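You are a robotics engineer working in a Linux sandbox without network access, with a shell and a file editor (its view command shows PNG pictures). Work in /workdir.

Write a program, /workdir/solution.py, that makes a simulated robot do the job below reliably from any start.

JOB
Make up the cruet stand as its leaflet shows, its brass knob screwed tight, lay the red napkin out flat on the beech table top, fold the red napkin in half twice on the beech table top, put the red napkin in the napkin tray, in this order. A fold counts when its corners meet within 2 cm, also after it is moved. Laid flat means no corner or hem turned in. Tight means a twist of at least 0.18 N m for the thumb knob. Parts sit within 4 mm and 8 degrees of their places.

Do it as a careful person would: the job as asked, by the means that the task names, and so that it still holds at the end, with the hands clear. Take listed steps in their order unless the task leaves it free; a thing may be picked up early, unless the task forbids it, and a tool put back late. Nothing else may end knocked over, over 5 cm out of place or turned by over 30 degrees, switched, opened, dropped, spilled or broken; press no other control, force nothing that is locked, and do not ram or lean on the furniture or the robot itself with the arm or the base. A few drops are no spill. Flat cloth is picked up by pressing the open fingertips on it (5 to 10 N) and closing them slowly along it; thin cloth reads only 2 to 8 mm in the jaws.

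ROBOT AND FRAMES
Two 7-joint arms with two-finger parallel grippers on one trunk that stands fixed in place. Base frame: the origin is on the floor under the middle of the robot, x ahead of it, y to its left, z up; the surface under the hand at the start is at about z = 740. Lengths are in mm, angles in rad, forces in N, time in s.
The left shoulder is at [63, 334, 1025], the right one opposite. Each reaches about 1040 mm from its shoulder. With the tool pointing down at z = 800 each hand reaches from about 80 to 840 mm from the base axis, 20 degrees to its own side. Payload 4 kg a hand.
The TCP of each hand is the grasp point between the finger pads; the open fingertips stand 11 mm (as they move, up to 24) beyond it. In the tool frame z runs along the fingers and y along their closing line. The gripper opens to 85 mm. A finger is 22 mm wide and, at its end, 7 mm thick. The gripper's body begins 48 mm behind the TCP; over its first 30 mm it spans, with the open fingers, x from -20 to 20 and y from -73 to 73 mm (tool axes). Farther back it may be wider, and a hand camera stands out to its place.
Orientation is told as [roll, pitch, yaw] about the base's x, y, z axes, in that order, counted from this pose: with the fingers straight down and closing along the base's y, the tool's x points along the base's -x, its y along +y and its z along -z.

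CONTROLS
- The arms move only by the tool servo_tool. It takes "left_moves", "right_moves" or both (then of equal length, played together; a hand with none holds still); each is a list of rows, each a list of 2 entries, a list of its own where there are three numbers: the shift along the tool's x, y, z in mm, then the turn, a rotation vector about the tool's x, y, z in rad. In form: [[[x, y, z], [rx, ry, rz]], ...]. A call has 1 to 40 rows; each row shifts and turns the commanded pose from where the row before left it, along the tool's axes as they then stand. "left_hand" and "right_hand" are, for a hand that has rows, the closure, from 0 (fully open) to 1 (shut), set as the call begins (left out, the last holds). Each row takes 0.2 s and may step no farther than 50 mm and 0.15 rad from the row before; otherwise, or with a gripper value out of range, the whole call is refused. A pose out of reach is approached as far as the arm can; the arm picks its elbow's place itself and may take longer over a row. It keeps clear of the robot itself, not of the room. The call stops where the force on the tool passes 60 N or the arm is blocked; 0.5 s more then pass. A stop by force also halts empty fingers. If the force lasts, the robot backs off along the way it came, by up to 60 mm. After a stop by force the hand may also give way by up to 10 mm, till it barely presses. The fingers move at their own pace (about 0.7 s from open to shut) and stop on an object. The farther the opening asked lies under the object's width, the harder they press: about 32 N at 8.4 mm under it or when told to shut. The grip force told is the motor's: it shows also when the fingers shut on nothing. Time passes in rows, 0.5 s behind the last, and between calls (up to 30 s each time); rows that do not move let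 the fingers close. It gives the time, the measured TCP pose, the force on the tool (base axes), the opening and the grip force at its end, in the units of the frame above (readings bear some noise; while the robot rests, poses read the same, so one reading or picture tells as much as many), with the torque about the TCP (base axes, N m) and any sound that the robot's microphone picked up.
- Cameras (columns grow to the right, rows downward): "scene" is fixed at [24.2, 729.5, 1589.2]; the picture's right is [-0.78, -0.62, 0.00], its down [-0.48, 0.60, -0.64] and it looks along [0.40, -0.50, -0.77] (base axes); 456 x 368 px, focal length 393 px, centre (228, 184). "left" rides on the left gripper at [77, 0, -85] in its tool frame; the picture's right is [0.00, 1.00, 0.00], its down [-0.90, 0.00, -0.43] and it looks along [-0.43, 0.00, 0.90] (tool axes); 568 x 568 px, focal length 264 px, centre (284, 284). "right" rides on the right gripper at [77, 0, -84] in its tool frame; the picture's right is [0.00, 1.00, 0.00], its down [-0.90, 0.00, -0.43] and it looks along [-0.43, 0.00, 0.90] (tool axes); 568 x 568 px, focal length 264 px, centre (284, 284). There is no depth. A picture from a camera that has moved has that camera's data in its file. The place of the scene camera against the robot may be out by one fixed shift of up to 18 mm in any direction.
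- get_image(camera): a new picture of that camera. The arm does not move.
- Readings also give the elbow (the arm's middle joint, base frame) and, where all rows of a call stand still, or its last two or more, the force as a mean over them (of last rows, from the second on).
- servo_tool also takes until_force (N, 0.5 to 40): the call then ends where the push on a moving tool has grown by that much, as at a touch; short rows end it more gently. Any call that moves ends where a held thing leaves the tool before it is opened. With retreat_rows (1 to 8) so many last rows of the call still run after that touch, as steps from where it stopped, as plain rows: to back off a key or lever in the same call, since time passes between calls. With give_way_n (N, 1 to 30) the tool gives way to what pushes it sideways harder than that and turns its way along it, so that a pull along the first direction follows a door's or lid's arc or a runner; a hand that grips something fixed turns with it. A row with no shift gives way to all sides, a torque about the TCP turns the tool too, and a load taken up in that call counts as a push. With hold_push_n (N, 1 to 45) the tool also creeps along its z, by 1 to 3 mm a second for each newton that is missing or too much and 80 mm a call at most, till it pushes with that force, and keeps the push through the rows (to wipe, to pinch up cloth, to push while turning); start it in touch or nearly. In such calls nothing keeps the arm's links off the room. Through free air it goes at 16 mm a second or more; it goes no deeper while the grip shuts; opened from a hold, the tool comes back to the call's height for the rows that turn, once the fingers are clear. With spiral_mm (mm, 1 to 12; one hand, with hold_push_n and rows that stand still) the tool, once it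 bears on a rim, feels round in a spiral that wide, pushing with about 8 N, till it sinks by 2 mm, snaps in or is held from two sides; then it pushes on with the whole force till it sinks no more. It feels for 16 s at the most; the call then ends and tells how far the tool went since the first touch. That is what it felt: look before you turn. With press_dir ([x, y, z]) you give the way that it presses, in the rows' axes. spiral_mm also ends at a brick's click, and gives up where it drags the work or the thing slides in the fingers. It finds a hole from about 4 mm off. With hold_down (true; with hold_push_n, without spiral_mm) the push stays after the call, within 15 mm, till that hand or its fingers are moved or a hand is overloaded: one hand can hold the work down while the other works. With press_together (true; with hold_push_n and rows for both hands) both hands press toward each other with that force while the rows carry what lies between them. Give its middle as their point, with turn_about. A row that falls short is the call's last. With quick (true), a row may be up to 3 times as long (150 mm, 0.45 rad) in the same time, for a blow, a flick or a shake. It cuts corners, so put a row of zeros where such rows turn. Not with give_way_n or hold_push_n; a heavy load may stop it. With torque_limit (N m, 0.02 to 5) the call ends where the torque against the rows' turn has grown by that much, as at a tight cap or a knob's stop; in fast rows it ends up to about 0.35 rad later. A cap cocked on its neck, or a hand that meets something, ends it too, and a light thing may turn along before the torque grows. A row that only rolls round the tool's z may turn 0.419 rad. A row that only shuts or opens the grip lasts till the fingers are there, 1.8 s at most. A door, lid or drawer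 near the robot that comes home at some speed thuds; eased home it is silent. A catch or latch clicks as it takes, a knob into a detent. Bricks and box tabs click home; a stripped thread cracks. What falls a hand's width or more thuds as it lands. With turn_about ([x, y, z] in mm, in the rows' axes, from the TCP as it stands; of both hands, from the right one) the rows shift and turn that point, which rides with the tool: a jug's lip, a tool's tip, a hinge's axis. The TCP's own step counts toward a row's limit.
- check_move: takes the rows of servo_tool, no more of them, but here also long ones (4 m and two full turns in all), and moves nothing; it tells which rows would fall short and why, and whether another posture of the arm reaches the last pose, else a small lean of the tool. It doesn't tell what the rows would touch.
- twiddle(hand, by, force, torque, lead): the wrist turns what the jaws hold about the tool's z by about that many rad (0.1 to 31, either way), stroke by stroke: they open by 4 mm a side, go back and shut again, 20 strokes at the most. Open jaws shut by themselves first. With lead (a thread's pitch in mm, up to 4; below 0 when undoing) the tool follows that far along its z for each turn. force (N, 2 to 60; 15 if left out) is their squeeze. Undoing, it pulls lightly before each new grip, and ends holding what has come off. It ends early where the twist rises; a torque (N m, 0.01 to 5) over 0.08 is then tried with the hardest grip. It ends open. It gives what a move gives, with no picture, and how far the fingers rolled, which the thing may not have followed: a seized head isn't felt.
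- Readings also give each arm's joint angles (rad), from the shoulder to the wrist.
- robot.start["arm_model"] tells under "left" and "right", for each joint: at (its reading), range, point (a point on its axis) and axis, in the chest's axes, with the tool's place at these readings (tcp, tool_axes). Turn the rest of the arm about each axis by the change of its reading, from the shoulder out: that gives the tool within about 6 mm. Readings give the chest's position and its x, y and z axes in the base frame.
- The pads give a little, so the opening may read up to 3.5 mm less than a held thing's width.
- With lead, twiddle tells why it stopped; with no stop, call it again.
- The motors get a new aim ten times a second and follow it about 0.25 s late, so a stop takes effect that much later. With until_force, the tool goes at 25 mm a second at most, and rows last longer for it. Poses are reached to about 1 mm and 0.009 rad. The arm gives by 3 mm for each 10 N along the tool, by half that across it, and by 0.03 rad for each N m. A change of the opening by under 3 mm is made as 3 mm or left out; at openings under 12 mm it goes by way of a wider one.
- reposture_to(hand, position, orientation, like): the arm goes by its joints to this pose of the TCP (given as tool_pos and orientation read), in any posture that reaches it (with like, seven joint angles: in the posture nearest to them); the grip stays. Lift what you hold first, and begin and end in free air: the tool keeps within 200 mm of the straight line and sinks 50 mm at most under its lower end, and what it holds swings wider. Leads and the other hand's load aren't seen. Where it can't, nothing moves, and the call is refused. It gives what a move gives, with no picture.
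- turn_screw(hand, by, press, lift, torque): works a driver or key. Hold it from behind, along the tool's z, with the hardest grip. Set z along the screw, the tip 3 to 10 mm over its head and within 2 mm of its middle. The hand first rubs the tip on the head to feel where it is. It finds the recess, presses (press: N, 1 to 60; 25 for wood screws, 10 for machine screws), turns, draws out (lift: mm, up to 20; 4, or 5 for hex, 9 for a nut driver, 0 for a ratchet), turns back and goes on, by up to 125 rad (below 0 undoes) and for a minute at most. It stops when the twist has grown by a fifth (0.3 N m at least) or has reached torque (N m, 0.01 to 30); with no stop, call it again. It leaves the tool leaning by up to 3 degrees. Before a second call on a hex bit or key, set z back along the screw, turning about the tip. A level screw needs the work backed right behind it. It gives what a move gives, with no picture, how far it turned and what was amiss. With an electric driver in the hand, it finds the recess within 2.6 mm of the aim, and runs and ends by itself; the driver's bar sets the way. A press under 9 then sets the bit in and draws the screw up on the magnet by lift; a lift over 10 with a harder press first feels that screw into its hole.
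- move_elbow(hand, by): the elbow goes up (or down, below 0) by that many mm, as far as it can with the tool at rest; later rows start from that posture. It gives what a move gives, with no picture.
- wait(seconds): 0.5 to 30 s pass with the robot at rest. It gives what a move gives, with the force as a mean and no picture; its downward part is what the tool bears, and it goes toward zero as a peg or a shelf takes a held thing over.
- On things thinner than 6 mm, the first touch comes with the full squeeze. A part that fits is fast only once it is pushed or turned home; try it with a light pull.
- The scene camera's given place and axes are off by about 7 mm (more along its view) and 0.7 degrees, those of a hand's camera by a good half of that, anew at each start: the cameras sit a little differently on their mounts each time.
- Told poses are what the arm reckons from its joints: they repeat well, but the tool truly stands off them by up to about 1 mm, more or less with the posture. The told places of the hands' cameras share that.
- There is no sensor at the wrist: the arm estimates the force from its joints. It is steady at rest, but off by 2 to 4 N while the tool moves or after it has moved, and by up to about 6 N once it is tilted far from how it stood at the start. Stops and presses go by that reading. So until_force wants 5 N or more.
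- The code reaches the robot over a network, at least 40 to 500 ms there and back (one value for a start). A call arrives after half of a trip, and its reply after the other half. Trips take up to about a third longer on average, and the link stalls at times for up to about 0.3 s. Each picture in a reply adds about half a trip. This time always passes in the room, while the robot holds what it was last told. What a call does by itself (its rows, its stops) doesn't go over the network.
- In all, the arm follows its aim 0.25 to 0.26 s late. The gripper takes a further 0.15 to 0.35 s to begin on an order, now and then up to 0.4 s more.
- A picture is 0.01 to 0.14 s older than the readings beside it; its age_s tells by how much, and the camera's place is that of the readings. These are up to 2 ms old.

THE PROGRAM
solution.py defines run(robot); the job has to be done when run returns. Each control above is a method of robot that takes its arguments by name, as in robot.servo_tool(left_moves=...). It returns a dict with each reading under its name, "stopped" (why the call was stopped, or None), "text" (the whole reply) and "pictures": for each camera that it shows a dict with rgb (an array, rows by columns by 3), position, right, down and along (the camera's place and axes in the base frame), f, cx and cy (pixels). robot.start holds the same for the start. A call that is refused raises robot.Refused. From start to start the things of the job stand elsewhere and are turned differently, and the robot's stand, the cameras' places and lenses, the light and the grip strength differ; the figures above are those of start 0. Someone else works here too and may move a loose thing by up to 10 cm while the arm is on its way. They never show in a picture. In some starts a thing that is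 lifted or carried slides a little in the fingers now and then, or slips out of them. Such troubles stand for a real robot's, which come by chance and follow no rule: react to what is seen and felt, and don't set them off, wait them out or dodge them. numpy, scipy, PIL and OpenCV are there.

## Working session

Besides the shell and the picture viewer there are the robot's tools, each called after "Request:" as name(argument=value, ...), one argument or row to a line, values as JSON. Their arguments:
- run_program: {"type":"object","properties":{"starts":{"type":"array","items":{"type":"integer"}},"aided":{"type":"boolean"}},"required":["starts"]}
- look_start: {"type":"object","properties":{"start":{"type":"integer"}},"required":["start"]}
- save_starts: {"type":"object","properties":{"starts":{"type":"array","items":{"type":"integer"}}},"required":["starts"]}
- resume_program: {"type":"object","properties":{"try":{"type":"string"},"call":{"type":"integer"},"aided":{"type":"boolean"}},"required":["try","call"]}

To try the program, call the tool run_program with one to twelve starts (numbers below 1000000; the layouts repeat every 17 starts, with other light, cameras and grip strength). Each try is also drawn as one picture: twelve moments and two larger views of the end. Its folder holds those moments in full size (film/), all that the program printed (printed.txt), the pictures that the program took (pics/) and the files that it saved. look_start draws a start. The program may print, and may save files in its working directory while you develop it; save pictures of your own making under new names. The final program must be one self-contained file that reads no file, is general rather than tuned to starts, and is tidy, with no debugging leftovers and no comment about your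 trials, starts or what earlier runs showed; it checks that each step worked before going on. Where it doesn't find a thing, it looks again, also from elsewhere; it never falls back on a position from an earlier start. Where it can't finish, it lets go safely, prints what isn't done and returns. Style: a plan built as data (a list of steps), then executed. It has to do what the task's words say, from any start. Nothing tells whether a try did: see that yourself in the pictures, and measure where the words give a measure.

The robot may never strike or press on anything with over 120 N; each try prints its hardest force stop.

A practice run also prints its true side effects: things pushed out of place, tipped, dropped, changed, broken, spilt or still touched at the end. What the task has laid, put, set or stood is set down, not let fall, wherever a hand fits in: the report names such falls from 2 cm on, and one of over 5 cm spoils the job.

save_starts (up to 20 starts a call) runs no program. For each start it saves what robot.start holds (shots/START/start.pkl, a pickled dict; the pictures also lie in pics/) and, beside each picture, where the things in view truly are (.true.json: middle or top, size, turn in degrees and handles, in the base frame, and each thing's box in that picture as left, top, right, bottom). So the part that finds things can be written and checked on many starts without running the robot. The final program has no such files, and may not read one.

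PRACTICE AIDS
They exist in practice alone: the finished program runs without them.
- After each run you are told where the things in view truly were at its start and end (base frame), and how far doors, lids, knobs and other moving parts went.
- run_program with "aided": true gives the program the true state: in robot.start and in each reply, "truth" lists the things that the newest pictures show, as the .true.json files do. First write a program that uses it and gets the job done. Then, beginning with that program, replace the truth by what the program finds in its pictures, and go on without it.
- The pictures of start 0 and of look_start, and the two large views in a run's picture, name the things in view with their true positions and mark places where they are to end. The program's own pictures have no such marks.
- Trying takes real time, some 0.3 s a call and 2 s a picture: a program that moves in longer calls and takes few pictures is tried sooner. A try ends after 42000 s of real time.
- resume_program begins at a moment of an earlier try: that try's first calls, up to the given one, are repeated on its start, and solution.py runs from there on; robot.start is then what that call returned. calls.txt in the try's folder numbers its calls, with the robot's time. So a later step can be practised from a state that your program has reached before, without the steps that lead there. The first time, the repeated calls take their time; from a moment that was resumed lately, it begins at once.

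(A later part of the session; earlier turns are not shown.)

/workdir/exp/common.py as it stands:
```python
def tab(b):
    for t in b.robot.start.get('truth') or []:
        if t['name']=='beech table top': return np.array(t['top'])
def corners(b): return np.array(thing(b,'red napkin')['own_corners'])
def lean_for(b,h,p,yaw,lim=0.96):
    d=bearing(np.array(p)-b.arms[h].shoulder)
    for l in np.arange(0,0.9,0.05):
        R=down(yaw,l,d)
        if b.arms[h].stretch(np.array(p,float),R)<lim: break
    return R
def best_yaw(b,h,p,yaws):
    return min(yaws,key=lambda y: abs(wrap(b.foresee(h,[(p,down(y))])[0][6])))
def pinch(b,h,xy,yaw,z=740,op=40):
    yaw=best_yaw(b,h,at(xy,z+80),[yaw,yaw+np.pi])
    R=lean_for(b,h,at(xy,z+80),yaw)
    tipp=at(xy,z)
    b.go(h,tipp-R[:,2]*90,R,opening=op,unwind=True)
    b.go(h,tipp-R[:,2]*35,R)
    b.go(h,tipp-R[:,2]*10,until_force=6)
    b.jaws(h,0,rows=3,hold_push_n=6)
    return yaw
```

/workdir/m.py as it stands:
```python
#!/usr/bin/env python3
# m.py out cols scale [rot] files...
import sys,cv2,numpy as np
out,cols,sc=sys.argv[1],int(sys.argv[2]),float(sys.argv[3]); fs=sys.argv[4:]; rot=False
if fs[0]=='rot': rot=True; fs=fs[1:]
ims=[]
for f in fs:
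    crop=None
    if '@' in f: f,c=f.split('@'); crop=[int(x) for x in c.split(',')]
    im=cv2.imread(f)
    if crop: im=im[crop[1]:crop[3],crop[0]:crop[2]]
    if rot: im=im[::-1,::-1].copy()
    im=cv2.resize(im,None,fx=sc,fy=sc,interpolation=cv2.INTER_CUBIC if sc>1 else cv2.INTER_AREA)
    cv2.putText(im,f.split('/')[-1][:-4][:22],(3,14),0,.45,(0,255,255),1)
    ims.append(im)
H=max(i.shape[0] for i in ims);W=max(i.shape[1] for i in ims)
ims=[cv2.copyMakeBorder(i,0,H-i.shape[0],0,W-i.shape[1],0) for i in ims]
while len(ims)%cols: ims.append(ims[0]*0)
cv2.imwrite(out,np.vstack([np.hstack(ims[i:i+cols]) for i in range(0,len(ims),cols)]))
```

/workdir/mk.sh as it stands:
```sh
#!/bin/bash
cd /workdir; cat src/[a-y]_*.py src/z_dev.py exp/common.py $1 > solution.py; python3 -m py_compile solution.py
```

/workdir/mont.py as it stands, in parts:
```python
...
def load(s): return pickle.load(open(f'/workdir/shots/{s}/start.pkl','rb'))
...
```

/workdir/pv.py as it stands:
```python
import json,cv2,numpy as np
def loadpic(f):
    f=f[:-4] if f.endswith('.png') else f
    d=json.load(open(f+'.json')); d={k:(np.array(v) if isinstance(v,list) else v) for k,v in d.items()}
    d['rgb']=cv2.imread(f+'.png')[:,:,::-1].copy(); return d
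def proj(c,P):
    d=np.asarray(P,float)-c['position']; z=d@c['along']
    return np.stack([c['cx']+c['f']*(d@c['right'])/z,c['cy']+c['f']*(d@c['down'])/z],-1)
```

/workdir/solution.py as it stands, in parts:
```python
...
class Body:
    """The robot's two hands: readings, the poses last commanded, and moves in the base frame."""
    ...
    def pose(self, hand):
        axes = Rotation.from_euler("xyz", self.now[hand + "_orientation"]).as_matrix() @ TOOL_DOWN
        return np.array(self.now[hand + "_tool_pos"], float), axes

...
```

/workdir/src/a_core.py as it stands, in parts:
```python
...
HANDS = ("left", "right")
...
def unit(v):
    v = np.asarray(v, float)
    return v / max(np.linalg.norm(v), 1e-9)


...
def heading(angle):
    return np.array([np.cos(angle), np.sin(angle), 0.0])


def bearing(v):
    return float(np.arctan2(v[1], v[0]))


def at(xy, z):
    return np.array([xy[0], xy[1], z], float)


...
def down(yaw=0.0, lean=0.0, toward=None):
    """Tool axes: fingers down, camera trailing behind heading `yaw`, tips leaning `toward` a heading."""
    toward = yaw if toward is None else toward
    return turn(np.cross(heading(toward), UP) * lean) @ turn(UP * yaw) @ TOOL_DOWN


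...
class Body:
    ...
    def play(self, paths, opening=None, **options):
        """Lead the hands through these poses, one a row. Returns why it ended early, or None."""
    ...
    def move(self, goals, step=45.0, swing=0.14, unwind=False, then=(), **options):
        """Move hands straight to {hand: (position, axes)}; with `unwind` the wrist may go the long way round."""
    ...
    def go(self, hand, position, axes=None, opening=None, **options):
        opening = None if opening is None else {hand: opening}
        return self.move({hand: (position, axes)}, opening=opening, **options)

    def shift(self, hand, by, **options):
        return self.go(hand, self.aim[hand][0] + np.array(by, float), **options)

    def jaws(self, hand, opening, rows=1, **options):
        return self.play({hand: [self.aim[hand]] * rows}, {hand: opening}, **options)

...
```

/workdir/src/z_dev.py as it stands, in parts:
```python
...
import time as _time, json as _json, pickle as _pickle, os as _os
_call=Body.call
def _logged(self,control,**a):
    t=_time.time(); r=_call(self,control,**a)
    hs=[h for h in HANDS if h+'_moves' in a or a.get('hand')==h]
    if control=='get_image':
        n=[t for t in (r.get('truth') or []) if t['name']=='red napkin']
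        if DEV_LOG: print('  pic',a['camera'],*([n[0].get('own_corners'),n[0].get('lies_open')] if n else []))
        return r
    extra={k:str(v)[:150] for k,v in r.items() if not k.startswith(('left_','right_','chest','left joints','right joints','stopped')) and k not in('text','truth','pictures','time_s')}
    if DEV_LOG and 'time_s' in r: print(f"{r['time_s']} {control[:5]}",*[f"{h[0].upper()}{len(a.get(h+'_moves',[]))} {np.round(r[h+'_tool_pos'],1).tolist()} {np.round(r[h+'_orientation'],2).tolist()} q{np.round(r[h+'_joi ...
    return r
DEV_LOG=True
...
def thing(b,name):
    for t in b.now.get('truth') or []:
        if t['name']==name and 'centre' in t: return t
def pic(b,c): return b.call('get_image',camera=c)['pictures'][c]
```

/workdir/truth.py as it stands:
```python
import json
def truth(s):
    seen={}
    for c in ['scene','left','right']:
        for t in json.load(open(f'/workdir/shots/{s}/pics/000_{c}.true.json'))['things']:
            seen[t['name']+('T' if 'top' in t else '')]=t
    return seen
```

Request:
run_program(
  starts=[0,15,12],
  aided=true,
)

```text
start 0: the program ran to its end; ended at 105 s after 45 calls; force stops 0; side effects: none; picture: runs/006_start0/film.png
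truly, at the start (base frame, mm): cruet stand middle [625.0, 358.0, 803.0], turned -108.0 degrees; handle post middle [487.0, 543.0, 796.0], turned -90.0 degrees; salt shaker middle [344.0, 370.0, 778.0], turned -42.0 degrees; pepper shaker middle [376.0, 288.0, 778.0], turned 62.0 degrees; sesame oil cruet middle [481.0, 378.0, 784.0], turned -110.0 degrees; rice vinegar cruet middle [376.0, 443.0, 784.0], turned -11.0 degrees; thumb knob middle [441.0, 585.0, 751.0], turned -153.0 degrees; red napkin middle [765.0, -213.0, 770.0], its own corners [[749.0, -84.0, 759.0], [663.0, -251.0, 756.0], [801.0, -341.0, 757.0], [862.0, -172.0, 757.0]], 32% lying open; beech table top top [648.0, 100.0, 740.0], turned -90.0 degrees; napkin tray top [458.0, -220.0, 745.0], turned -90.0 degrees; napkin tray middle [458.0, -220.0, 754.0], turned -90.0 degrees; peg board middle [457.0, 543.0, 755.0], turned -90.0 degrees; leaflet middle [848.0, 332.0, 873.0], turned -89.0 degrees
truly, at the end (base frame, mm): cruet stand middle [625.0, 358.0, 803.0], turned -108.0 degrees; handle post middle [487.0, 543.0, 796.0], turned -90.0 degrees; salt shaker middle [344.0, 370.0, 778.0], turned -42.0 degrees; pepper shaker middle [376.0, 288.0, 778.0], turned 62.0 degrees; sesame oil cruet middle [481.0, 378.0, 784.0], turned -110.0 degrees; rice vinegar cruet middle [376.0, 443.0, 784.0], turned -11.0 degrees; thumb knob middle [441.0, 585.0, 751.0], turned -153.0 degrees; red napkin middle [587.0, 51.0, 752.0], its own corners [[692.0, 111.0, 749.0], [615.0, 83.0, 741.0], [413.0, 75.0, 751.0], [545.0, 128.0, 748.0]], 33% lying open; beech table top top [648.0, 100.0, 740.0], turned -90.0 degrees; napkin tray top [458.0, -220.0, 745.0], turned -90.0 degrees; peg board middle [457.0, 543.0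, 755.0], turned -90.0 degrees; napkin tray middle [458.0, -220.0, 754.0], turned -90.0 degrees; linen basket middle [764.0, -214.0, 758.0], turned -111.0 degrees; leaflet middle [848.0, 332.0, 873.0], turned -89.0 degrees
, 0, 0] w44.9 g0.0  [10s] 
61.1 servo R2 [657.2, 58.8, 904.1] [0.0, 0.01, 3.14] q[0.0, -0.3, 1.8, -0.6] F[0, 1, 0] w44.9 g0.0  [2s] {'right hand out of reach, approached as far as the arm can': 'row 1 (row 1: joint 4 at its end (1 is at the shoulder); short by 24.0 mm and 0.0 rad)'}
66.5 servo R23 [584.8, 58.8, 1001.9] [0.0, 0.0, 0.0] q[0.5, 0.1, 1.7, 2.5] F[0, 0, -1] w84.8 g0.0  [4s] 
  pic right [[385.0, 51.0, 758.0], [453.0, 113.0, 745.0], [710.0, 84.0, 755.0], [540.0, 62.0, 741.0]] 0.32
72.3 servo R23 [404.3, 51.2, 830.7] [-0.0, 0.0, -3.1] q[1.6, -0.5, 0.9, -0.4] F[-1, 0, 0] w40.3 g0.0  [4s] 
73.4 servo R2 [404.6, 51.3, 775.5] [-0.0, -0.0, -3.1] q[1.6, -0.5, 0.8, -0.4] F[0, -1, 1] w40.3 g0.0  [2s] 
75.1 servo R1 [404.5, 51.9, 763.7] [-0.0, 0.0, -3.1] q[1.6, -0.5, 0.8, -0.3] F[2, -1, 2] w40.3 g0.5 stopped in row 1 (right hand): the force on the tool changed by as much as  [6s] 
81.2 servo R3 [405.7, 51.7, 765.1] [-0.01, 0.0, -3.1] q[1.6, -0.5, 0.8, -0.3] F[1, -2, 7] w2.6 g5.0  [35s] 
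83.0 servo R3 [405.0, 51.3, 861.8] [-0.0, -0.0, -3.1] q[1.5, -0.4, 1.0, -0.4] F[0, -1, 0] w2.6 g4.2  [11s] 
84.9 servo R5 [468.3, 58.8, 998.2] [0.0, -0.0, -3.14] q[1.1, -0.4, 1.5, -0.5] F[0, -1, 0] w2.6 g3.8  [11s] 
87.0 servo R6 [468.7, 58.9, 1187.9] [-0.0, 0.3, 3.14] q[0.8, -0.2, 1.7, -0.6] F[0, 0, 0] w2.6 g4.3  [10s] 
  pic right [[459.0, 59.0, 1184.0], [515.0, 103.0, 950.0], [483.0, 61.0, 820.0], [465.0, 38.0, 950.0]] 0.09
89.2 servo R5 [377.9, 58.8, 1108.2] [-0.0, 0.1, 3.14] q[1.2, -0.2, 1.5, -0.7] F[0, -1, 1] w2.6 g3.8  [9s] 
91.8 servo R9 [508.0, 58.6, 997.0] [-0.0, 0.0, -3.14] q[1.0, -0.4, 1.5, -0.5] F[-1, 1, -1] w2.6 g4.1  [14s] 
95.8 servo R17 [675.7, 57.9, 830.9] [-0.0, 0.0, -3.14] q[0.0, -0.6, 1.7, -0.6] F[-1, -2, -1] w2.6 g4.2  [23s] {'right hand out of reach, approached as far as the arm can': 'row 13 (row 13: joint 4 at its end (1 is at the shoulder); short by 11.0 mm and 0.0 rad)'}
97.4 servo R1 [675.6, 58.0, 831.0] [-0.0, 0.0, -3.14] q[0.0, -0.6, 1.7, -0.6] F[-1, -2, -1] w44.9 g0.0  [7s] 
99.2 servo R2 [673.9, 56.9, 853.8] [-0.0, 0.01, -3.14] q[0.0, -0.6, 1.7, -0.6] F[-1, -2, 0] w44.9 g0.0  [2s] {'right hand out of reach, approached as far as the arm can': 'row 1 (row 1: joint 4 at its end (1 is at the shoulder); short by 12.0 mm and 0.0 rad)'}
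104.6 servo R23 [563.9, 59.4, 1001.0] [0.0, 0.0, -0.0] q[0.7, -0.2, 1.6, 2.6] F[0, -1, 1] w84.8 g0.0  [4s] 
  pic right [[692.0, 111.0, 749.0], [615.0, 83.0, 741.0], [413.0, 75.0, 751.0], [545.0, 128.0, 748.0]] 0.33

start 15: the program ran to its end; ended at 94 s after 45 calls; force stops 0; side effects: none; picture: runs/006_start15/film.png
truly, at the start (base frame, mm): cruet stand middle [669.0, 289.0, 803.0], turned 38.0 degrees; handle post middle [435.0, 493.0, 796.0], turned -93.0 degrees; salt shaker middle [427.0, 377.0, 778.0], turned -131.0 degrees; pepper shaker middle [499.0, 169.0, 778.0], turned 22.0 degrees; sesame oil cruet middle [603.0, 469.0, 784.0], turned -74.0 degrees; rice vinegar cruet middle [436.0, 311.0, 784.0], turned -118.0 degrees; thumb knob middle [355.0, 541.0, 751.0], turned 91.0 degrees; red napkin middle [724.0, -161.0, 770.0], its own corners [[630.0, -71.0, 759.0], [669.0, -254.0, 756.0], [833.0, -237.0, 757.0], [773.0, -68.0, 757.0]], 31% lying open; beech table top top [648.0, 50.0, 740.0], turned -90.0 degrees; napkin tray top [458.0, -270.0, 745.0], turned -90.0 degrees; napkin tray middle [458.0, -270.0, 754.0], turned -90.0 degrees; linen basket middle [723.0, -162.0, 758.0], turned -72.0 degrees; peg board middle [405.0, 495.0, 755.0], turned -94.0 degrees
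truly, at the end (base frame, mm): cruet stand middle [669.0, 289.0, 803.0], turned 38.0 degrees; handle post middle [435.0, 493.0, 796.0], turned -93.0 degrees; salt shaker middle [427.0, 377.0, 778.0], turned -131.0 degrees; pepper shaker middle [499.0, 169.0, 778.0], turned 22.0 degrees; sesame oil cruet middle [603.0, 469.0, 784.0], turned -74.0 degrees; rice vinegar cruet middle [436.0, 311.0, 784.0], turned -118.0 degrees; thumb knob middle [355.0, 541.0, 751.0], turned 91.0 degrees; red napkin middle [609.0, 51.0, 750.0], its own corners [[735.0, -30.0, 742.0], [522.0, 19.0, 765.0], [432.0, 94.0, 750.0], [532.0, 51.0, 778.0]], 34% lying open; beech table top top [648.0, 50.0, 740.0], turned -90.0 degrees; napkin tray top [458.0, -270.0, 745.0], turned -90.0 degrees; linen basket middle [723.0, -162.0, 758.0], turned -72.0 degrees; peg board middle [405.0, 495.0, 755.0], turned -94.0 degrees; napkin tray middle [458.0, -270.0, 754.0], turned -90.0 degrees
8, 2.6] F[-1, 0, 0] w45.2 g0.0  [5s] 
58.0 servo R2 [691.6, 9.2, 890.1] [0.01, -0.01, -0.0] q[0.0, 0.3, 1.8, 2.6] F[0, 0, 0] w45.2 g0.1  [1s] {'right hand out of reach, approached as far as the arm can': 'row 1 (row 1: joint 4 at its end (1 is at the shoulder); short by 22.0 mm and 0.0 rad)'}
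59.9 servo R4 [592.3, 9.5, 998.9] [0.0, -0.0, 0.01] q[0.7, 0.3, 1.6, 2.5] F[0, -1, -1] w85.1 g0.1  [1s] 
  pic right [[423.0, -52.0, 741.0], [479.0, 51.0, 768.0], [776.0, 63.0, 750.0], [510.0, 67.0, 757.0]] 0.34
65.2 servo R20 [441.1, -46.2, 830.0] [-0.0, 0.0, -2.75] q[1.7, -0.2, 0.8, -0.1] F[0, 1, 0] w40.3 g0.0  [3s] 
66.4 servo R2 [441.0, -46.6, 774.0] [0.0, -0.0, -2.74] q[1.8, -0.2, 0.7, -0.1] F[-1, 0, 0] w40.3 g0.1  [2s] 
68.1 servo R1 [441.0, -45.9, 762.4] [0.0, 0.0, -2.74] q[1.8, -0.2, 0.6, -0.0] F[-1, 0, 0] w40.3 g0.1 stopped in row 1 (right hand): the force on the tool changed by as much as  [6s] 
70.1 servo R3 [441.6, -45.8, 764.2] [0.0, 0.0, -2.74] q[1.8, -0.2, 0.6, -0.0] F[-2, -1, 6] w1.7 g33.7  [7s] 
71.4 servo R3 [440.8, -45.8, 861.0] [0.0, -0.0, -2.74] q[1.7, -0.2, 0.9, -0.1] F[1, 0, -1] w1.7 g33.6  [7s] 
73.2 servo R5 [468.6, 10.5, 999.0] [0.0, -0.0, 3.14] q[1.2, -0.2, 1.4, -0.6] F[0, -1, -1] w1.7 g33.8  [10s] 
75.2 servo R6 [468.4, 10.9, 1189.2] [0.0, 0.3, 3.14] q[1.0, 0.0, 1.6, -0.7] F[0, 0, -2] w1.7 g33.7  [10s] 
  pic right [[460.0, 10.0, 1166.0], [476.0, 28.0, 915.0], [498.0, 64.0, 798.0], [478.0, 65.0, 931.0]] 0.1
77.4 servo R5 [378.3, 10.7, 1130.8] [0.0, 0.1, 3.14] q[1.2, -0.0, 1.6, -0.8] F[0, 1, -1] w1.7 g34.0  [9s] 
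80.2 servo R10 [515.8, 10.1, 1013.5] [0.0, 0.0, -3.14] q[1.0, -0.2, 1.5, -0.5] F[-1, 0, 0] w1.7 g33.6  [14s] 
84.5 servo R18 [704.2, 8.8, 826.7] [0.0, 0.0, 3.14] q[0.0, -0.4, 1.7, -0.5] F[0, -1, -1] w1.7 g33.7  [25s] {'right hand out of reach, approached as far as the arm can': 'row 15 (row 15: joint 4 at its end (1 is at the shoulder); short by 20.0 mm and 0.0 rad)'}
86.1 servo R1 [704.3, 8.9, 826.7] [0.0, 0.01, -3.14] q[0.0, -0.4, 1.7, -0.5] F[0, 0, 0] w45.2 g0.0  [8s] 
87.9 servo R2 [703.1, 7.7, 849.6] [0.0, 0.01, -3.14] q[0.0, -0.4, 1.7, -0.5] F[-1, 0, 0] w45.2 g0.1  [4s] {'right hand out of reach, approached as far as the arm can': 'row 1 (row 1: joint 4 at its end (1 is at the shoulder); short by 12.0 mm and 0.0 rad)'}
93.3 servo R23 [573.5, 9.5, 1000.2] [0.0, 0.0, 0.0] q[0.8, 0.0, 1.5, 2.5] F[0, 0, -1] w85.1 g0.1  [4s] 
  pic right [[735.0, -30.0, 742.0], [522.0, 19.0, 765.0], [432.0, 94.0, 750.0], [532.0, 51.0, 778.0]] 0.34

start 12: the program ran to its end; ended at 98 s after 45 calls; force stops 0; side effects: none; picture: runs/006_start12/film.png
truly, at the start (base frame, mm): cruet stand middle [590.0, 251.0, 803.0], turned -155.0 degrees; handle post middle [467.0, 420.0, 796.0], turned -74.0 degrees; salt shaker middle [394.0, 246.0, 778.0], turned 158.0 degrees; pepper shaker middle [336.0, 480.0, 778.0], turned 87.0 degrees; sesame oil cruet middle [319.0, 317.0, 784.0], turned 26.0 degrees; rice vinegar cruet middle [383.0, 64.0, 784.0], turned -24.0 degrees; thumb knob middle [335.0, 191.0, 751.0], turned 137.0 degrees; red napkin middle [719.0, -308.0, 770.0], its own corners [[713.0, -179.0, 759.0], [615.0, -338.0, 756.0], [746.0, -439.0, 757.0], [819.0, -275.0, 757.0]], 32% lying open; beech table top top [598.0, 0.0, 740.0], turned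 -90.0 degrees; napkin tray top [408.0, -320.0, 745.0], turned -90.0 degrees; napkin tray middle [408.0, -320.0, 754.0], turned -90.0 degrees; linen basket middle [718.0, -309.0, 758.0], turned -115.0 degrees; peg board middle [438.0, 412.0, 755.0], turned -74.0 degrees
truly, at the end (base frame, mm): cruet stand middle [590.0, 251.0, 803.0], turned -155.0 degrees; handle post middle [467.0, 420.0, 796.0], turned -74.0 degrees; salt shaker middle [394.0, 246.0, 778.0], turned 158.0 degrees; pepper shaker middle [336.0, 480.0, 778.0], turned 87.0 degrees; sesame oil cruet middle [319.0, 317.0, 784.0], turned 26.0 degrees; rice vinegar cruet middle [383.0, 64.0, 784.0], turned -24.0 degrees; thumb knob middle [335.0, 191.0, 751.0], turned 137.0 degrees; red napkin middle [573.0, -18.0, 750.0], its own corners [[436.0, 49.0, 741.0], [453.0, 14.0, 765.0], [673.0, -53.0, 741.0], [598.0, -90.0, 751.0]], 34% lying open; beech table top top [598.0, 0.0, 740.0], turned -90.0 degrees; napkin tray top [408.0, -320.0, 745.0], turned -90.0 degrees; peg board middle [438.0, 412.0, 755.0], turned -74.0 degrees; napkin tray middle [408.0, -320.0, 754.0], turned -90.0 degrees; linen basket middle [718.0, -309.0, 758.0], turned -115.0 degrees; leaflet middle [816.0, 255.0, 873.0], turned -95.0 degrees
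-3.14] q[0.0, -0.2, 1.7, -0.4] F[-1, 0, -2] w0.0 g26.8  [4s] {'right hand out of reach, approached as far as the arm can': 'row 18 (row 18: joint 4 at its end (1 is at the shoulder); short by 11.0 mm and 0.0 rad)'}
57.2 servo R1 [730.7, -41.6, 808.4] [0.0, 0.0, -3.14] q[0.0, -0.2, 1.7, -0.4] F[-1, 0, -2] w44.4 g0.1  [1s] 
59.6 servo R2 [727.8, -42.2, 842.9] [0.0, 0.01, -3.14] q[0.0, -0.3, 1.7, -0.4] F[0, 1, -1] w44.4 g0.0  [2s] {'right hand out of reach, approached as far as the arm can': 'row 2 (row 2: joint 4 at its end (1 is at the shoulder); short by 36.0 mm and 0.0 rad)'}
64.9 servo R23 [552.1, -39.8, 1000.8] [0.0, 0.0, 0.0] q[1.0, 0.1, 1.4, 2.5] F[0, 0, 0] w85.2 g0.0  [4s] 
  pic right [[590.0, 15.0, 751.0], [422.0, 25.0, 748.0], [383.0, -37.0, 744.0], [516.0, -11.0, 741.0]] 0.28
70.5 servo R23 [402.8, -36.1, 829.6] [-0.0, -0.0, -3.13] q[1.8, -0.4, 0.8, -0.3] F[1, 0, 0] w40.4 g0.1  [4s] 
71.6 servo R2 [402.6, -35.9, 774.8] [0.0, -0.0, -3.13] q[1.8, -0.5, 0.7, -0.3] F[0, 0, 1] w40.4 g0.0  [2s] 
73.1 servo R1 [403.3, -36.0, 764.3] [-0.0, -0.0, -3.13] q[1.8, -0.5, 0.6, -0.3] F[0, -1, 0] w40.4 g0.0 stopped in row 1 (right hand): the force on the tool changed by as much as  [4s] 
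75.4 servo R3 [403.7, -35.2, 766.0] [-0.0, 0.0, -3.13] q[1.8, -0.5, 0.6, -0.3] F[0, -1, 6] w1.2 g39.5  [8s] 
76.9 servo R3 [402.8, -36.1, 862.4] [-0.0, 0.0, -3.13] q[1.8, -0.4, 0.9, -0.4] F[0, 1, -2] w1.2 g38.9  [6s] 
78.5 servo R4 [417.0, -39.9, 998.5] [0.0, 0.0, 3.14] q[1.5, -0.2, 1.3, -0.5] F[0, 1, -2] w1.2 g38.7  [8s] 
80.5 servo R6 [417.4, -39.7, 1188.6] [0.0, 0.3, -3.14] q[1.2, 0.1, 1.5, -0.7] F[-1, 0, 0] w1.2 g38.7  [9s] 
  pic right [[484.0, 16.0, 800.0], [471.0, 11.0, 884.0], [432.0, -53.0, 1115.0], [428.0, -29.0, 952.0]] 0.12
82.4 servo R5 [326.5, -38.9, 1127.6] [0.0, 0.1, 3.14] q[1.5, 0.0, 1.5, -0.8] F[1, 1, 0] w1.2 g38.8  [7s] 
84.9 servo R9 [465.8, -40.1, 1012.9] [-0.0, 0.0, 3.14] q[1.4, -0.3, 1.4, -0.4] F[0, -1, 0] w1.2 g39.0  [11s] 
89.1 servo R18 [708.8, -40.2, 776.3] [-0.0, 0.0, 3.14] q[0.5, -0.5, 1.4, -0.3] F[-2, -1, 1] w1.2 g38.8  [21s] 
91.1 servo R1 [708.3, -39.9, 776.2] [-0.0, 0.0, 3.14] q[0.5, -0.5, 1.4, -0.3] F[-2, -1, 0] w45.2 g0.0  [8s] 
92.4 servo R2 [708.5, -40.1, 846.1] [-0.0, 0.0, 3.14] q[0.4, -0.4, 1.6, -0.3] F[0, 0, 0] w45.2 g0.1  [4s] 
97.7 servo R23 [523.3, -40.2, 1000.6] [0.0, 0.0, 0.0] q[1.2, 0.1, 1.4, 2.6] F[1, -2, -2] w85.2 g0.2  [4s] 
  pic right [[436.0, 49.0, 741.0], [453.0, 14.0, 765.0], [673.0, -53.0, 741.0], [598.0, -90.0, 751.0]] 0.34
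```

```bash
cd /workdir; for r in runs/00[678]*; do echo $r; grep pic $r/printed.txt; done; python3 m.py v/a.png 6 0.55 $(ls runs/00[678]*/pics/*.png | grep -v 000_)
```

```text
runs/006_start0
  pic right [[457.0, 82.0, 1168.0], [485.0, 33.0, 921.0], [525.0, 109.0, 869.0], [468.0, 91.0, 994.0]] 0.11
  pic right [[682.0, 111.0, 754.0], [457.0, 15.0, 751.0], [437.0, 106.0, 741.0], [522.0, 83.0, 744.0]] 0.34
  pic right [[486.0, 43.0, 777.0], [475.0, 129.0, 915.0], [451.0, 61.0, 1164.0], [503.0, 23.0, 899.0]] 0.12
  pic right [[385.0, 51.0, 758.0], [453.0, 113.0, 745.0], [710.0, 84.0, 755.0], [540.0, 62.0, 741.0]] 0.32
  pic right [[459.0, 59.0, 1184.0], [515.0, 103.0, 950.0], [483.0, 61.0, 820.0], [465.0, 38.0, 950.0]] 0.09
  pic right [[692.0, 111.0, 749.0], [615.0, 83.0, 741.0], [413.0, 75.0, 751.0], [545.0, 128.0, 748.0]] 0.33
runs/006_start12
  pic right [[397.0, 1.0, 1125.0], [430.0, -6.0, 911.0], [440.0, -19.0, 855.0], [468.0, 0.0, 981.0]] 0.11
  pic right [[604.0, 13.0, 751.0], [434.0, 14.0, 749.0], [401.0, -35.0, 751.0], [530.0, -13.0, 741.0]] 0.28
  pic right [[590.0, 15.0, 751.0], [422.0, 25.0, 748.0], [383.0, -37.0, 744.0], [516.0, -11.0, 741.0]] 0.28
  pic right [[590.0, 15.0, 751.0], [422.0, 25.0, 748.0], [383.0, -37.0, 744.0], [516.0, -11.0, 741.0]] 0.28
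  pic right [[484.0, 16.0, 800.0], [471.0, 11.0, 884.0], [432.0, -53.0, 1115.0], [428.0, -29.0, 952.0]] 0.12
  pic right [[436.0, 49.0, 741.0], [453.0, 14.0, 765.0], [673.0, -53.0, 741.0], [598.0, -90.0, 751.0]] 0.34
runs/006_start15
  pic right [[429.0, 17.0, 1094.0], [543.0, -3.0, 916.0], [491.0, -33.0, 850.0], [464.0, 88.0, 1010.0]] 0.11
  pic right [[670.0, 77.0, 741.0], [506.0, -7.0, 741.0], [425.0, -4.0, 741.0], [623.0, 57.0, 741.0]] 0.35
  pic right [[473.0, -61.0, 760.0], [442.0, 26.0, 872.0], [477.0, 9.0, 1165.0], [445.0, -10.0, 902.0]] 0.11
  pic right [[423.0, -52.0, 741.0], [479.0, 51.0, 768.0], [776.0, 63.0, 750.0], [510.0, 67.0, 757.0]] 0.34
  pic right [[460.0, 10.0, 1166.0], [476.0, 28.0, 915.0], [498.0, 64.0, 798.0], [478.0, 65.0, 931.0]] 0.1
  pic right [[735.0, -30.0, 742.0], [522.0, 19.0, 765.0], [432.0, 94.0, 750.0], [532.0, 51.0, 778.0]] 0.34
```

View /workdir/v/a.png

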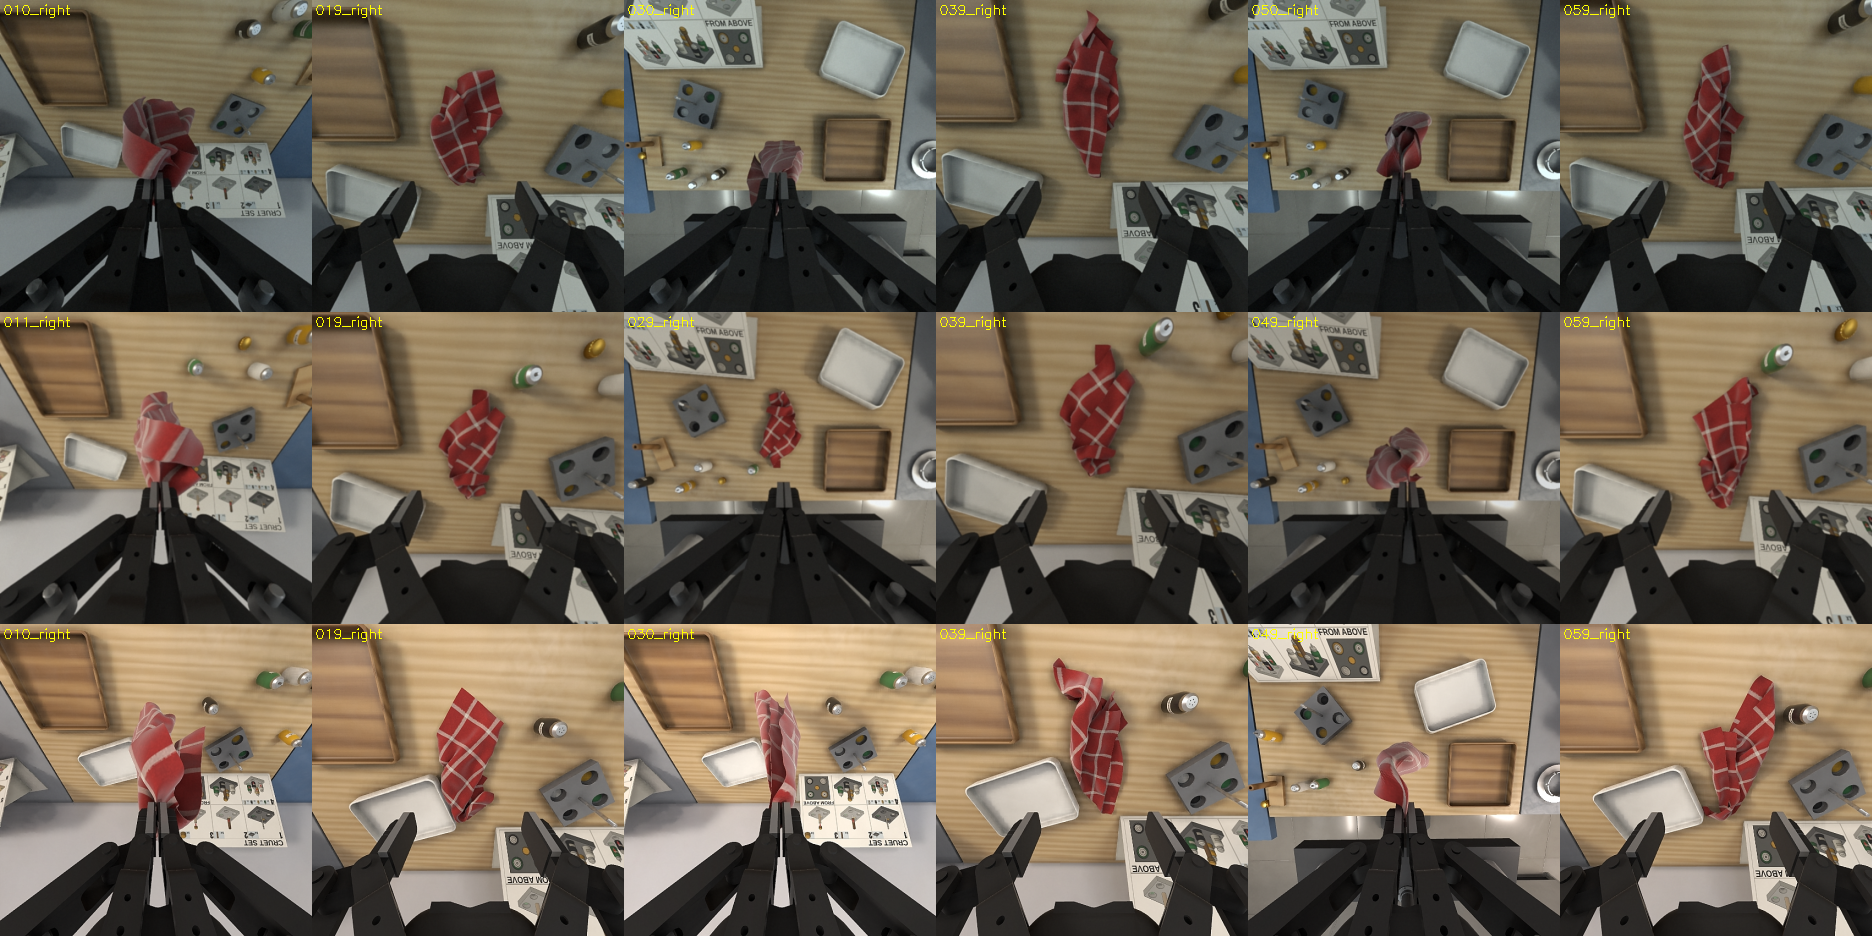

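```bash
cd /workdir; python3 - <<'E'
import numpy as np,cv2
from truth import truth
from scipy import ndimage
for s in range(17):
    T=truth(s); tb=np.array(T['beech table topT']['top'])[:2]
    n=T['red napkin']; c0=np.array(n['own_corners'][0][:2])-n['centre'][:2]
    byaw=np.degrees(np.arctan2(c0[1],c0[0]))-np.degrees(np.arctan2(113,-64))-89
    out=[]
    for withstand in (1,0):
        m=np.zeros((200,280),np.uint8); m[32:168,43:237]=1
        def box(c,sz,yaw):
            a=np.radians(yaw);u=np.array([np.cos(a),np.sin(a)]);v=np.array([-u[1],u[0]])
            pts=np.array([(np.array(c[:2])-tb+u*sz[0]/2*i+v*sz[1]/2*j)/5+[100,140] for i,j in[(1,1),(1,-1),(-1,-1),(-1,1)]])
            cv2.fillPoly(m,[np.round(pts[:,::-1]).astype(int)],0)
        box(n['centre'],[240,170],byaw)
        for k in ['napkin tray','peg board']+['cruet stand']*withstand: box(T[k]['centre'],T[k]['size'],T[k]['yaw'])
        if 'leaflet' in T: box(T['leaflet']['centre'],T['leaflet']['size'],T['leaflet']['yaw'])
        else: box([tb[0]+220,tb[1]+230],[500,200],-90)
        best=[]
        for a in range(0,90,5):
            r=ndimage.rotate(np.pad(m,40),a,order=0,reshape=False)
            best.append(((ndimage.distance_transform_cdt(r,'chessboard').max()*2-1)*5,a))
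        out.append((int(best[0][0]),tuple(int(x) for x in max(best))))
    print(s,round(byaw),out,(np.array(T['leaflet']['centre'][:2])-tb) if 'leaflet' in T else '')
E
python3 - <<'E'
import re
s=open('/workdir/src/z_dev.py').read()
s=s.replace("if DEV_LOG: print(","if DEV_LOG: log(").replace("and 'time_s' in r: print(","and 'time_s' in r: log(")
s=s.replace("_call=Body.call\n","_call=Body.call\n_n=[0]\ndef log(*a):\n    with open('log.txt','a') as f: _print(*a,file=f)\nimport builtins as _b\n_print=_b.print\n")
s=s.replace("t=_time.time(); r=_call(self,control,**a)","t=_time.time(); r=_call(self,control,**a); _n[0]+=1")
s=s.replace("log(f\"{r['time_s']} ","log(f\"#{_n[0]} {r['time_s']} ").replace("log('  pic',","log(f'#{_n[0]}   pic',")
open('/workdir/src/z_dev.py','w').write(s)
E
```

```text
0 -111 [(365, (375, 10)), (435, (435, 0))] [200. 232.]
1 -89 [(265, (265, 0)), (435, (435, 0))] [200. 149.]
2 -85 [(285, (285, 10)), (455, (455, 0))] 
3 -121 [(275, (275, 0)), (445, (445, 0))] [209. 212.]
4 -95 [(305, (305, 10)), (435, (435, 85))] [202. 242.]
5 -111 [(405, (405, 80)), (475, (475, 0))] [237. 261.]
6 -123 [(415, (415, 0)), (455, (455, 0))] 
7 -87 [(455, (455, 0)), (455, (455, 0))] 
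8 -58 [(405, (405, 5)), (455, (455, 0))] 
9 -57 [(445, (445, 0)), (465, (465, 0))] [230. 237.]
10 -101 [(425, (425, 5)), (455, (455, 0))] [221. 223.]
11 -103 [(365, (365, 15)), (465, (465, 0))] [229. 230.]
12 -116 [(355, (355, 10)), (455, (455, 0))] 
13 -105 [(345, (345, 25)), (425, (425, 85))] 
14 -123 [(285, (285, 5)), (455, (455, 0))] 
15 -72 [(305, (325, 50)), (455, (455, 0))] 
16 -94 [(425, (425, 85)), (455, (455, 0))] 
```

```bash
cd /workdir; cat >> exp/common.py <<'E'
def top_view(b,h,c,z=1030):
    o='left' if h=='right' else 'right'
    p=np.array([min(c[0],560),c[1],z]); b.go(h,p,lean_for(b,h,p,0),opening=85,unwind=True); return pic(b,h)
def park(b,h):
    s=1 if h=='left' else -1
    b.go(h,[400,s*380,1080],down(0),unwind=True)
def two_lay(b,ctr,yl,yr,S=285,sep=230):
    # hands hold an edge; lay toward +x
    x0=ctr[0]-S/2
    def both(x,z,sep,lean=0,**k):
        return b.move({'left':([x,ctr[1]+sep/2,z],down(yl,lean,0)),'right':([x,ctr[1]-sep/2,z],down(yr,lean,0))},**k)
    both(x0+40,1090,sep-40,step=30)
    both(x0+40,1090,sep+90,step=10,until_force=5)
    s=b.pose('left')[0][1]-b.pose('right')[0][1]; log('sep',s); pic(b,'left')
    s-=8
    both(x0,740+S+30,s,step=25)
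    both(x0+S*0.15,740+S*0.85,s,step=20)
    both(x0+S*0.6,740+S*0.4,s,step=20)
    both(x0+S-5,772,s,step=20)
    b.play({h:[b.aim[h]] for h in HANDS},{h:40 for h in HANDS})
    b.move({h:(b.aim[h][0]+[15,0,80],None) for h in HANDS})
E
cat > exp/e3.py <<'E'
def run(robot):
    b=Body(robot); T=tab(b); n=thing(b,'red napkin'); c=np.array(n['centre']); C=corners(b)
    by=bearing(C[0]-c)-np.arctan2(113,-64); ex,ey=heading(by),heading(by+np.pi/2)
    h='right'
    g=c+ex*-58+ey*80
    pinch(b,h,g,by,755,op=36)
    b.shift(h,[0,0,60])
    g1=c+ex*-60+ey*-55
    dest=g1+unit(ey-0.35*ex)*270
    b.go(h,at(dest,830),lean_for(b,h,at(dest,830),bearing(-b.aim[h][1][:,0])),step=25); b.go(h,at(dest+ey*10,772),step=25)
    b.jaws(h,40); b.shift(h,[0,0,60])
    top_view(b,h,dest); C=corners(b)
    b.go(h,at(C[1],900),lean_for(b,h,at(C[1],900),0)); pic(b,h)
    yl=pinch(b,'left',C[0]+unit(at(c-C[0],0))*20,0)
    yr=pinch(b,'right',C[1]+ex*22+ey*14,by,755,op=30)
    b.move({h:(b.aim[h][0]+[-60,0,120],None) for h in HANDS},step=25)
    ctr=T+[-150,-30,0]
    yl,yr=[0 if np.cos(y)>0 else np.pi for y in (yl,yr)]
    two_lay(b,ctr,yl,yr)
    park(b,'left'); top_view(b,'right',ctr)
E
./mk.sh exp/e3.py
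```

```text
(no output)
```

Request:
run_program(
  starts=[0,13,9],
  aided=true,
)

```text
start 0: the program ran to its end; ended at 82 s after 34 calls; force stops 0; side effects: none; picture: runs/007_start0/film.png
truly, at the start (base frame, mm): cruet stand middle [625.0, 358.0, 803.0], turned -108.0 degrees; handle post middle [487.0, 543.0, 796.0], turned -90.0 degrees; salt shaker middle [344.0, 370.0, 778.0], turned -42.0 degrees; pepper shaker middle [376.0, 288.0, 778.0], turned 62.0 degrees; sesame oil cruet middle [481.0, 378.0, 784.0], turned -110.0 degrees; rice vinegar cruet middle [376.0, 443.0, 784.0], turned -11.0 degrees; thumb knob middle [441.0, 585.0, 751.0], turned -153.0 degrees; red napkin middle [765.0, -213.0, 770.0], its own corners [[749.0, -84.0, 759.0], [663.0, -251.0, 756.0], [801.0, -341.0, 757.0], [862.0, -172.0, 757.0]], 32% lying open; beech table top top [648.0, 100.0, 740.0], turned -90.0 degrees; napkin tray top [458.0, -220.0, 745.0], turned -90.0 degrees; napkin tray middle [458.0, -220.0, 754.0], turned -90.0 degrees; peg board middle [457.0, 543.0, 755.0], turned -90.0 degrees; leaflet middle [848.0, 332.0, 873.0], turned -89.0 degrees
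truly, at the end (base frame, mm): cruet stand middle [625.0, 358.0, 803.0], turned -108.0 degrees; handle post middle [487.0, 543.0, 796.0], turned -90.0 degrees; salt shaker middle [344.0, 370.0, 778.0], turned -42.0 degrees; pepper shaker middle [376.0, 288.0, 778.0], turned 62.0 degrees; sesame oil cruet middle [481.0, 378.0, 784.0], turned -110.0 degrees; rice vinegar cruet middle [376.0, 443.0, 784.0], turned -11.0 degrees; thumb knob middle [441.0, 585.0, 751.0], turned -153.0 degrees; red napkin middle [586.0, 25.0, 746.0], its own corners [[652.0, 218.0, 745.0], [547.0, -53.0, 741.0], [538.0, -149.0, 746.0], [488.0, 92.0, 741.0]], 63% lying open; beech table top top [648.0, 100.0, 740.0], turned -90.0 degrees; napkin tray top [458.0, -220.0, 745.0], turned -90.0 degrees; peg board middle [457.0, 543.0, 755.0], turned -90.0 degrees; napkin tray middle [458.0, -220.0, 754.0], turned -90.0 degrees

start 13: the program ran to its end; ended at 86 s after 34 calls; force stops 0; side effects: none; picture: runs/007_start13/film.png
truly, at the start (base frame, mm): cruet stand middle [671.0, 417.0, 803.0], turned 101.0 degrees; handle post middle [466.0, 494.0, 796.0], turned -102.0 degrees; salt shaker middle [585.0, 541.0, 778.0], turned -48.0 degrees; pepper shaker middle [565.0, 174.0, 778.0], turned 53.0 degrees; sesame oil cruet middle [415.0, 179.0, 784.0], turned 151.0 degrees; rice vinegar cruet middle [404.0, 423.0, 784.0], turned 0.0 degrees; thumb knob middle [404.0, 589.0, 751.0], turned 107.0 degrees; red napkin middle [766.0, -114.0, 770.0], its own corners [[735.0, 12.0, 759.0], [669.0, -163.0, 756.0], [816.0, -238.0, 757.0], [857.0, -63.0, 757.0]], 32% lying open; beech table top top [698.0, 100.0, 740.0], turned -90.0 degrees; napkin tray top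 [508.0, -220.0, 745.0], turned -90.0 degrees; peg board middle [436.0, 500.0, 755.0], turned -102.0 degrees; napkin tray middle [508.0, -220.0, 754.0], turned -90.0 degrees
truly, at the end (base frame, mm): cruet stand middle [671.0, 417.0, 803.0], turned 101.0 degrees; handle post middle [466.0, 494.0, 796.0], turned -102.0 degrees; salt shaker middle [585.0, 541.0, 778.0], turned -48.0 degrees; pepper shaker middle [565.0, 174.0, 778.0], turned 53.0 degrees; sesame oil cruet middle [415.0, 179.0, 784.0], turned 151.0 degrees; rice vinegar cruet middle [404.0, 423.0, 784.0], turned 0.0 degrees; thumb knob middle [404.0, 589.0, 751.0], turned 107.0 degrees; red napkin middle [643.0, 29.0, 746.0], its own corners [[696.0, 214.0, 757.0], [605.0, -27.0, 746.0], [607.0, -166.0, 757.0], [466.0, 106.0, 741.0]], 67% lying open; beech table top top [698.0, 100.0, 740.0], turned -90.0 degrees; napkin tray top [508.0, -220.0, 745.0], turned -90.0 degrees; peg board middle [436.0, 500.0, 755.0], turned -102.0 degrees; napkin tray middle [508.0, -220.0, 754.0], turned -90.0 degrees; linen basket middle [785.0, -121.0, 758.0], turned -107.0 degrees

start 9: the program ran to its end; ended at 84 s after 34 calls; force stops 0; side effects: none; picture: runs/007_start9/film.png
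truly, at the start (base frame, mm): cruet stand middle [713.0, 286.0, 803.0], turned -107.0 degrees; handle post middle [474.0, 369.0, 796.0], turned -90.0 degrees; salt shaker middle [661.0, 56.0, 778.0], turned -145.0 degrees; pepper shaker middle [393.0, 155.0, 778.0], turned 102.0 degrees; sesame oil cruet middle [511.0, 15.0, 784.0], turned -92.0 degrees; rice vinegar cruet middle [544.0, 281.0, 784.0], turned -110.0 degrees; thumb knob middle [389.0, 411.0, 756.0], turned -48.0 degrees; red napkin middle [860.0, -357.0, 770.0], its own corners [[746.0, -296.0, 759.0], [832.0, -462.0, 756.0], [985.0, -403.0, 757.0], [883.0, -255.0, 757.0]], 32% lying open; beech table top top [698.0, -50.0, 740.0], turned -90.0 degrees; napkin tray top [508.0, -370.0, 745.0], turned -90.0 degrees; napkin tray middle [508.0, -370.0, 754.0], turned -90.0 degrees; peg board middle [444.0, 369.0, 755.0], turned -90.0 degrees; leaflet middle [928.0, 187.0, 873.0], turned -88.0 degrees
truly, at the end (base frame, mm): cruet stand middle [713.0, 286.0, 803.0], turned -107.0 degrees; handle post middle [474.0, 369.0, 796.0], turned -90.0 degrees; salt shaker middle [717.0, 68.0, 778.0], turned -139.0 degrees; pepper shaker middle [393.0, 155.0, 778.0], turned 102.0 degrees; sesame oil cruet middle [511.0, 15.0, 784.0], turned -92.0 degrees; rice vinegar cruet middle [544.0, 281.0, 784.0], turned -110.0 degrees; thumb knob middle [389.0, 411.0, 756.0], turned -48.0 degrees; red napkin middle [631.0, -82.0, 746.0], its own corners [[695.0, -18.0, 756.0], [597.0, -195.0, 742.0], [567.0, -250.0, 749.0], [533.0, 41.0, 780.0]], 56% lying open; beech table top top [698.0, -50.0, 740.0], turned -90.0 degrees; napkin tray top [503.0, -370.0, 745.0], turned -89.0 degrees; peg board middle [444.0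, 369.0, 755.0], turned -90.0 degrees; napkin tray middle [503.0, -370.0, 754.0], turned -89.0 degrees
```

```bash
cd /workdir; for r in runs/007*; do echo $r; grep -E "pic|sep|reach|left the" $r/log.txt | cut -c1-260; done; python3 m.py v/a.png 4 0.7 $(ls runs/007*/pics/*.png | grep -v 000_)
```

```text
runs/007_start0
#11   pic right [[645.0, 20.0, 741.0], [687.0, -212.0, 760.0], [801.0, -291.0, 757.0], [833.0, -116.0, 757.0]] 0.38
#13   pic right [[645.0, 20.0, 741.0], [687.0, -212.0, 760.0], [801.0, -291.0, 757.0], [833.0, -116.0, 757.0]] 0.38
sep 314.9
#25   pic left [[386.0, 251.0, 1043.0], [393.0, -32.0, 962.0], [431.0, -149.0, 917.0], [393.0, 126.0, 837.0]] 0.18
#29 67.5 servo L7 [636.0, 224.8, 770.7] [-0.0, -0.01, -3.14] q[1.3, -0.2, 0.9, -0.0] F[0, 1, 0] w0.0 g23.4 R7 [635.4, -86.0, 770.7] [0.01, 0.0, 3.13] q[1.1, -0.2, 1.0, -0.3] F[-2, 1, 0] w1.7 g32.1 stopped in row 7 (left hand): the held thing left the tool; the
#34   pic right [[652.0, 218.0, 745.0], [547.0, -53.0, 741.0], [538.0, -149.0, 746.0], [488.0, 92.0, 741.0]] 0.63
runs/007_start13
#11   pic right [[645.0, 147.0, 741.0], [685.0, -102.0, 757.0], [786.0, -197.0, 757.0], [840.0, -34.0, 757.0]] 0.37
#13   pic right [[645.0, 147.0, 741.0], [685.0, -102.0, 757.0], [786.0, -197.0, 757.0], [840.0, -34.0, 757.0]] 0.37
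sep 287.5
#25   pic left [[436.0, 208.0, 1054.0], [458.0, -10.0, 968.0], [447.0, -148.0, 961.0], [455.0, 103.0, 827.0]] 0.16
#34   pic right [[696.0, 214.0, 757.0], [605.0, -27.0, 746.0], [607.0, -166.0, 757.0], [466.0, 106.0, 741.0]] 0.67
runs/007_start9
#11   pic right [[625.0, -268.0, 814.0], [806.0, -417.0, 757.0], [931.0, -384.0, 757.0], [809.0, -258.0, 758.0]] 0.35
#13   pic right [[625.0, -268.0, 814.0], [806.0, -417.0, 757.0], [931.0, -384.0, 757.0], [809.0, -258.0, 758.0]] 0.35
sep 246.8
#25   pic left [[466.0, 7.0, 1058.0], [418.0, -190.0, 976.0], [470.0, -234.0, 892.0], [452.0, 46.0, 858.0]] 0.19
#34   pic right [[695.0, -18.0, 756.0], [597.0, -195.0, 742.0], [567.0, -250.0, 749.0], [533.0, 41.0, 780.0]] 0.56
```

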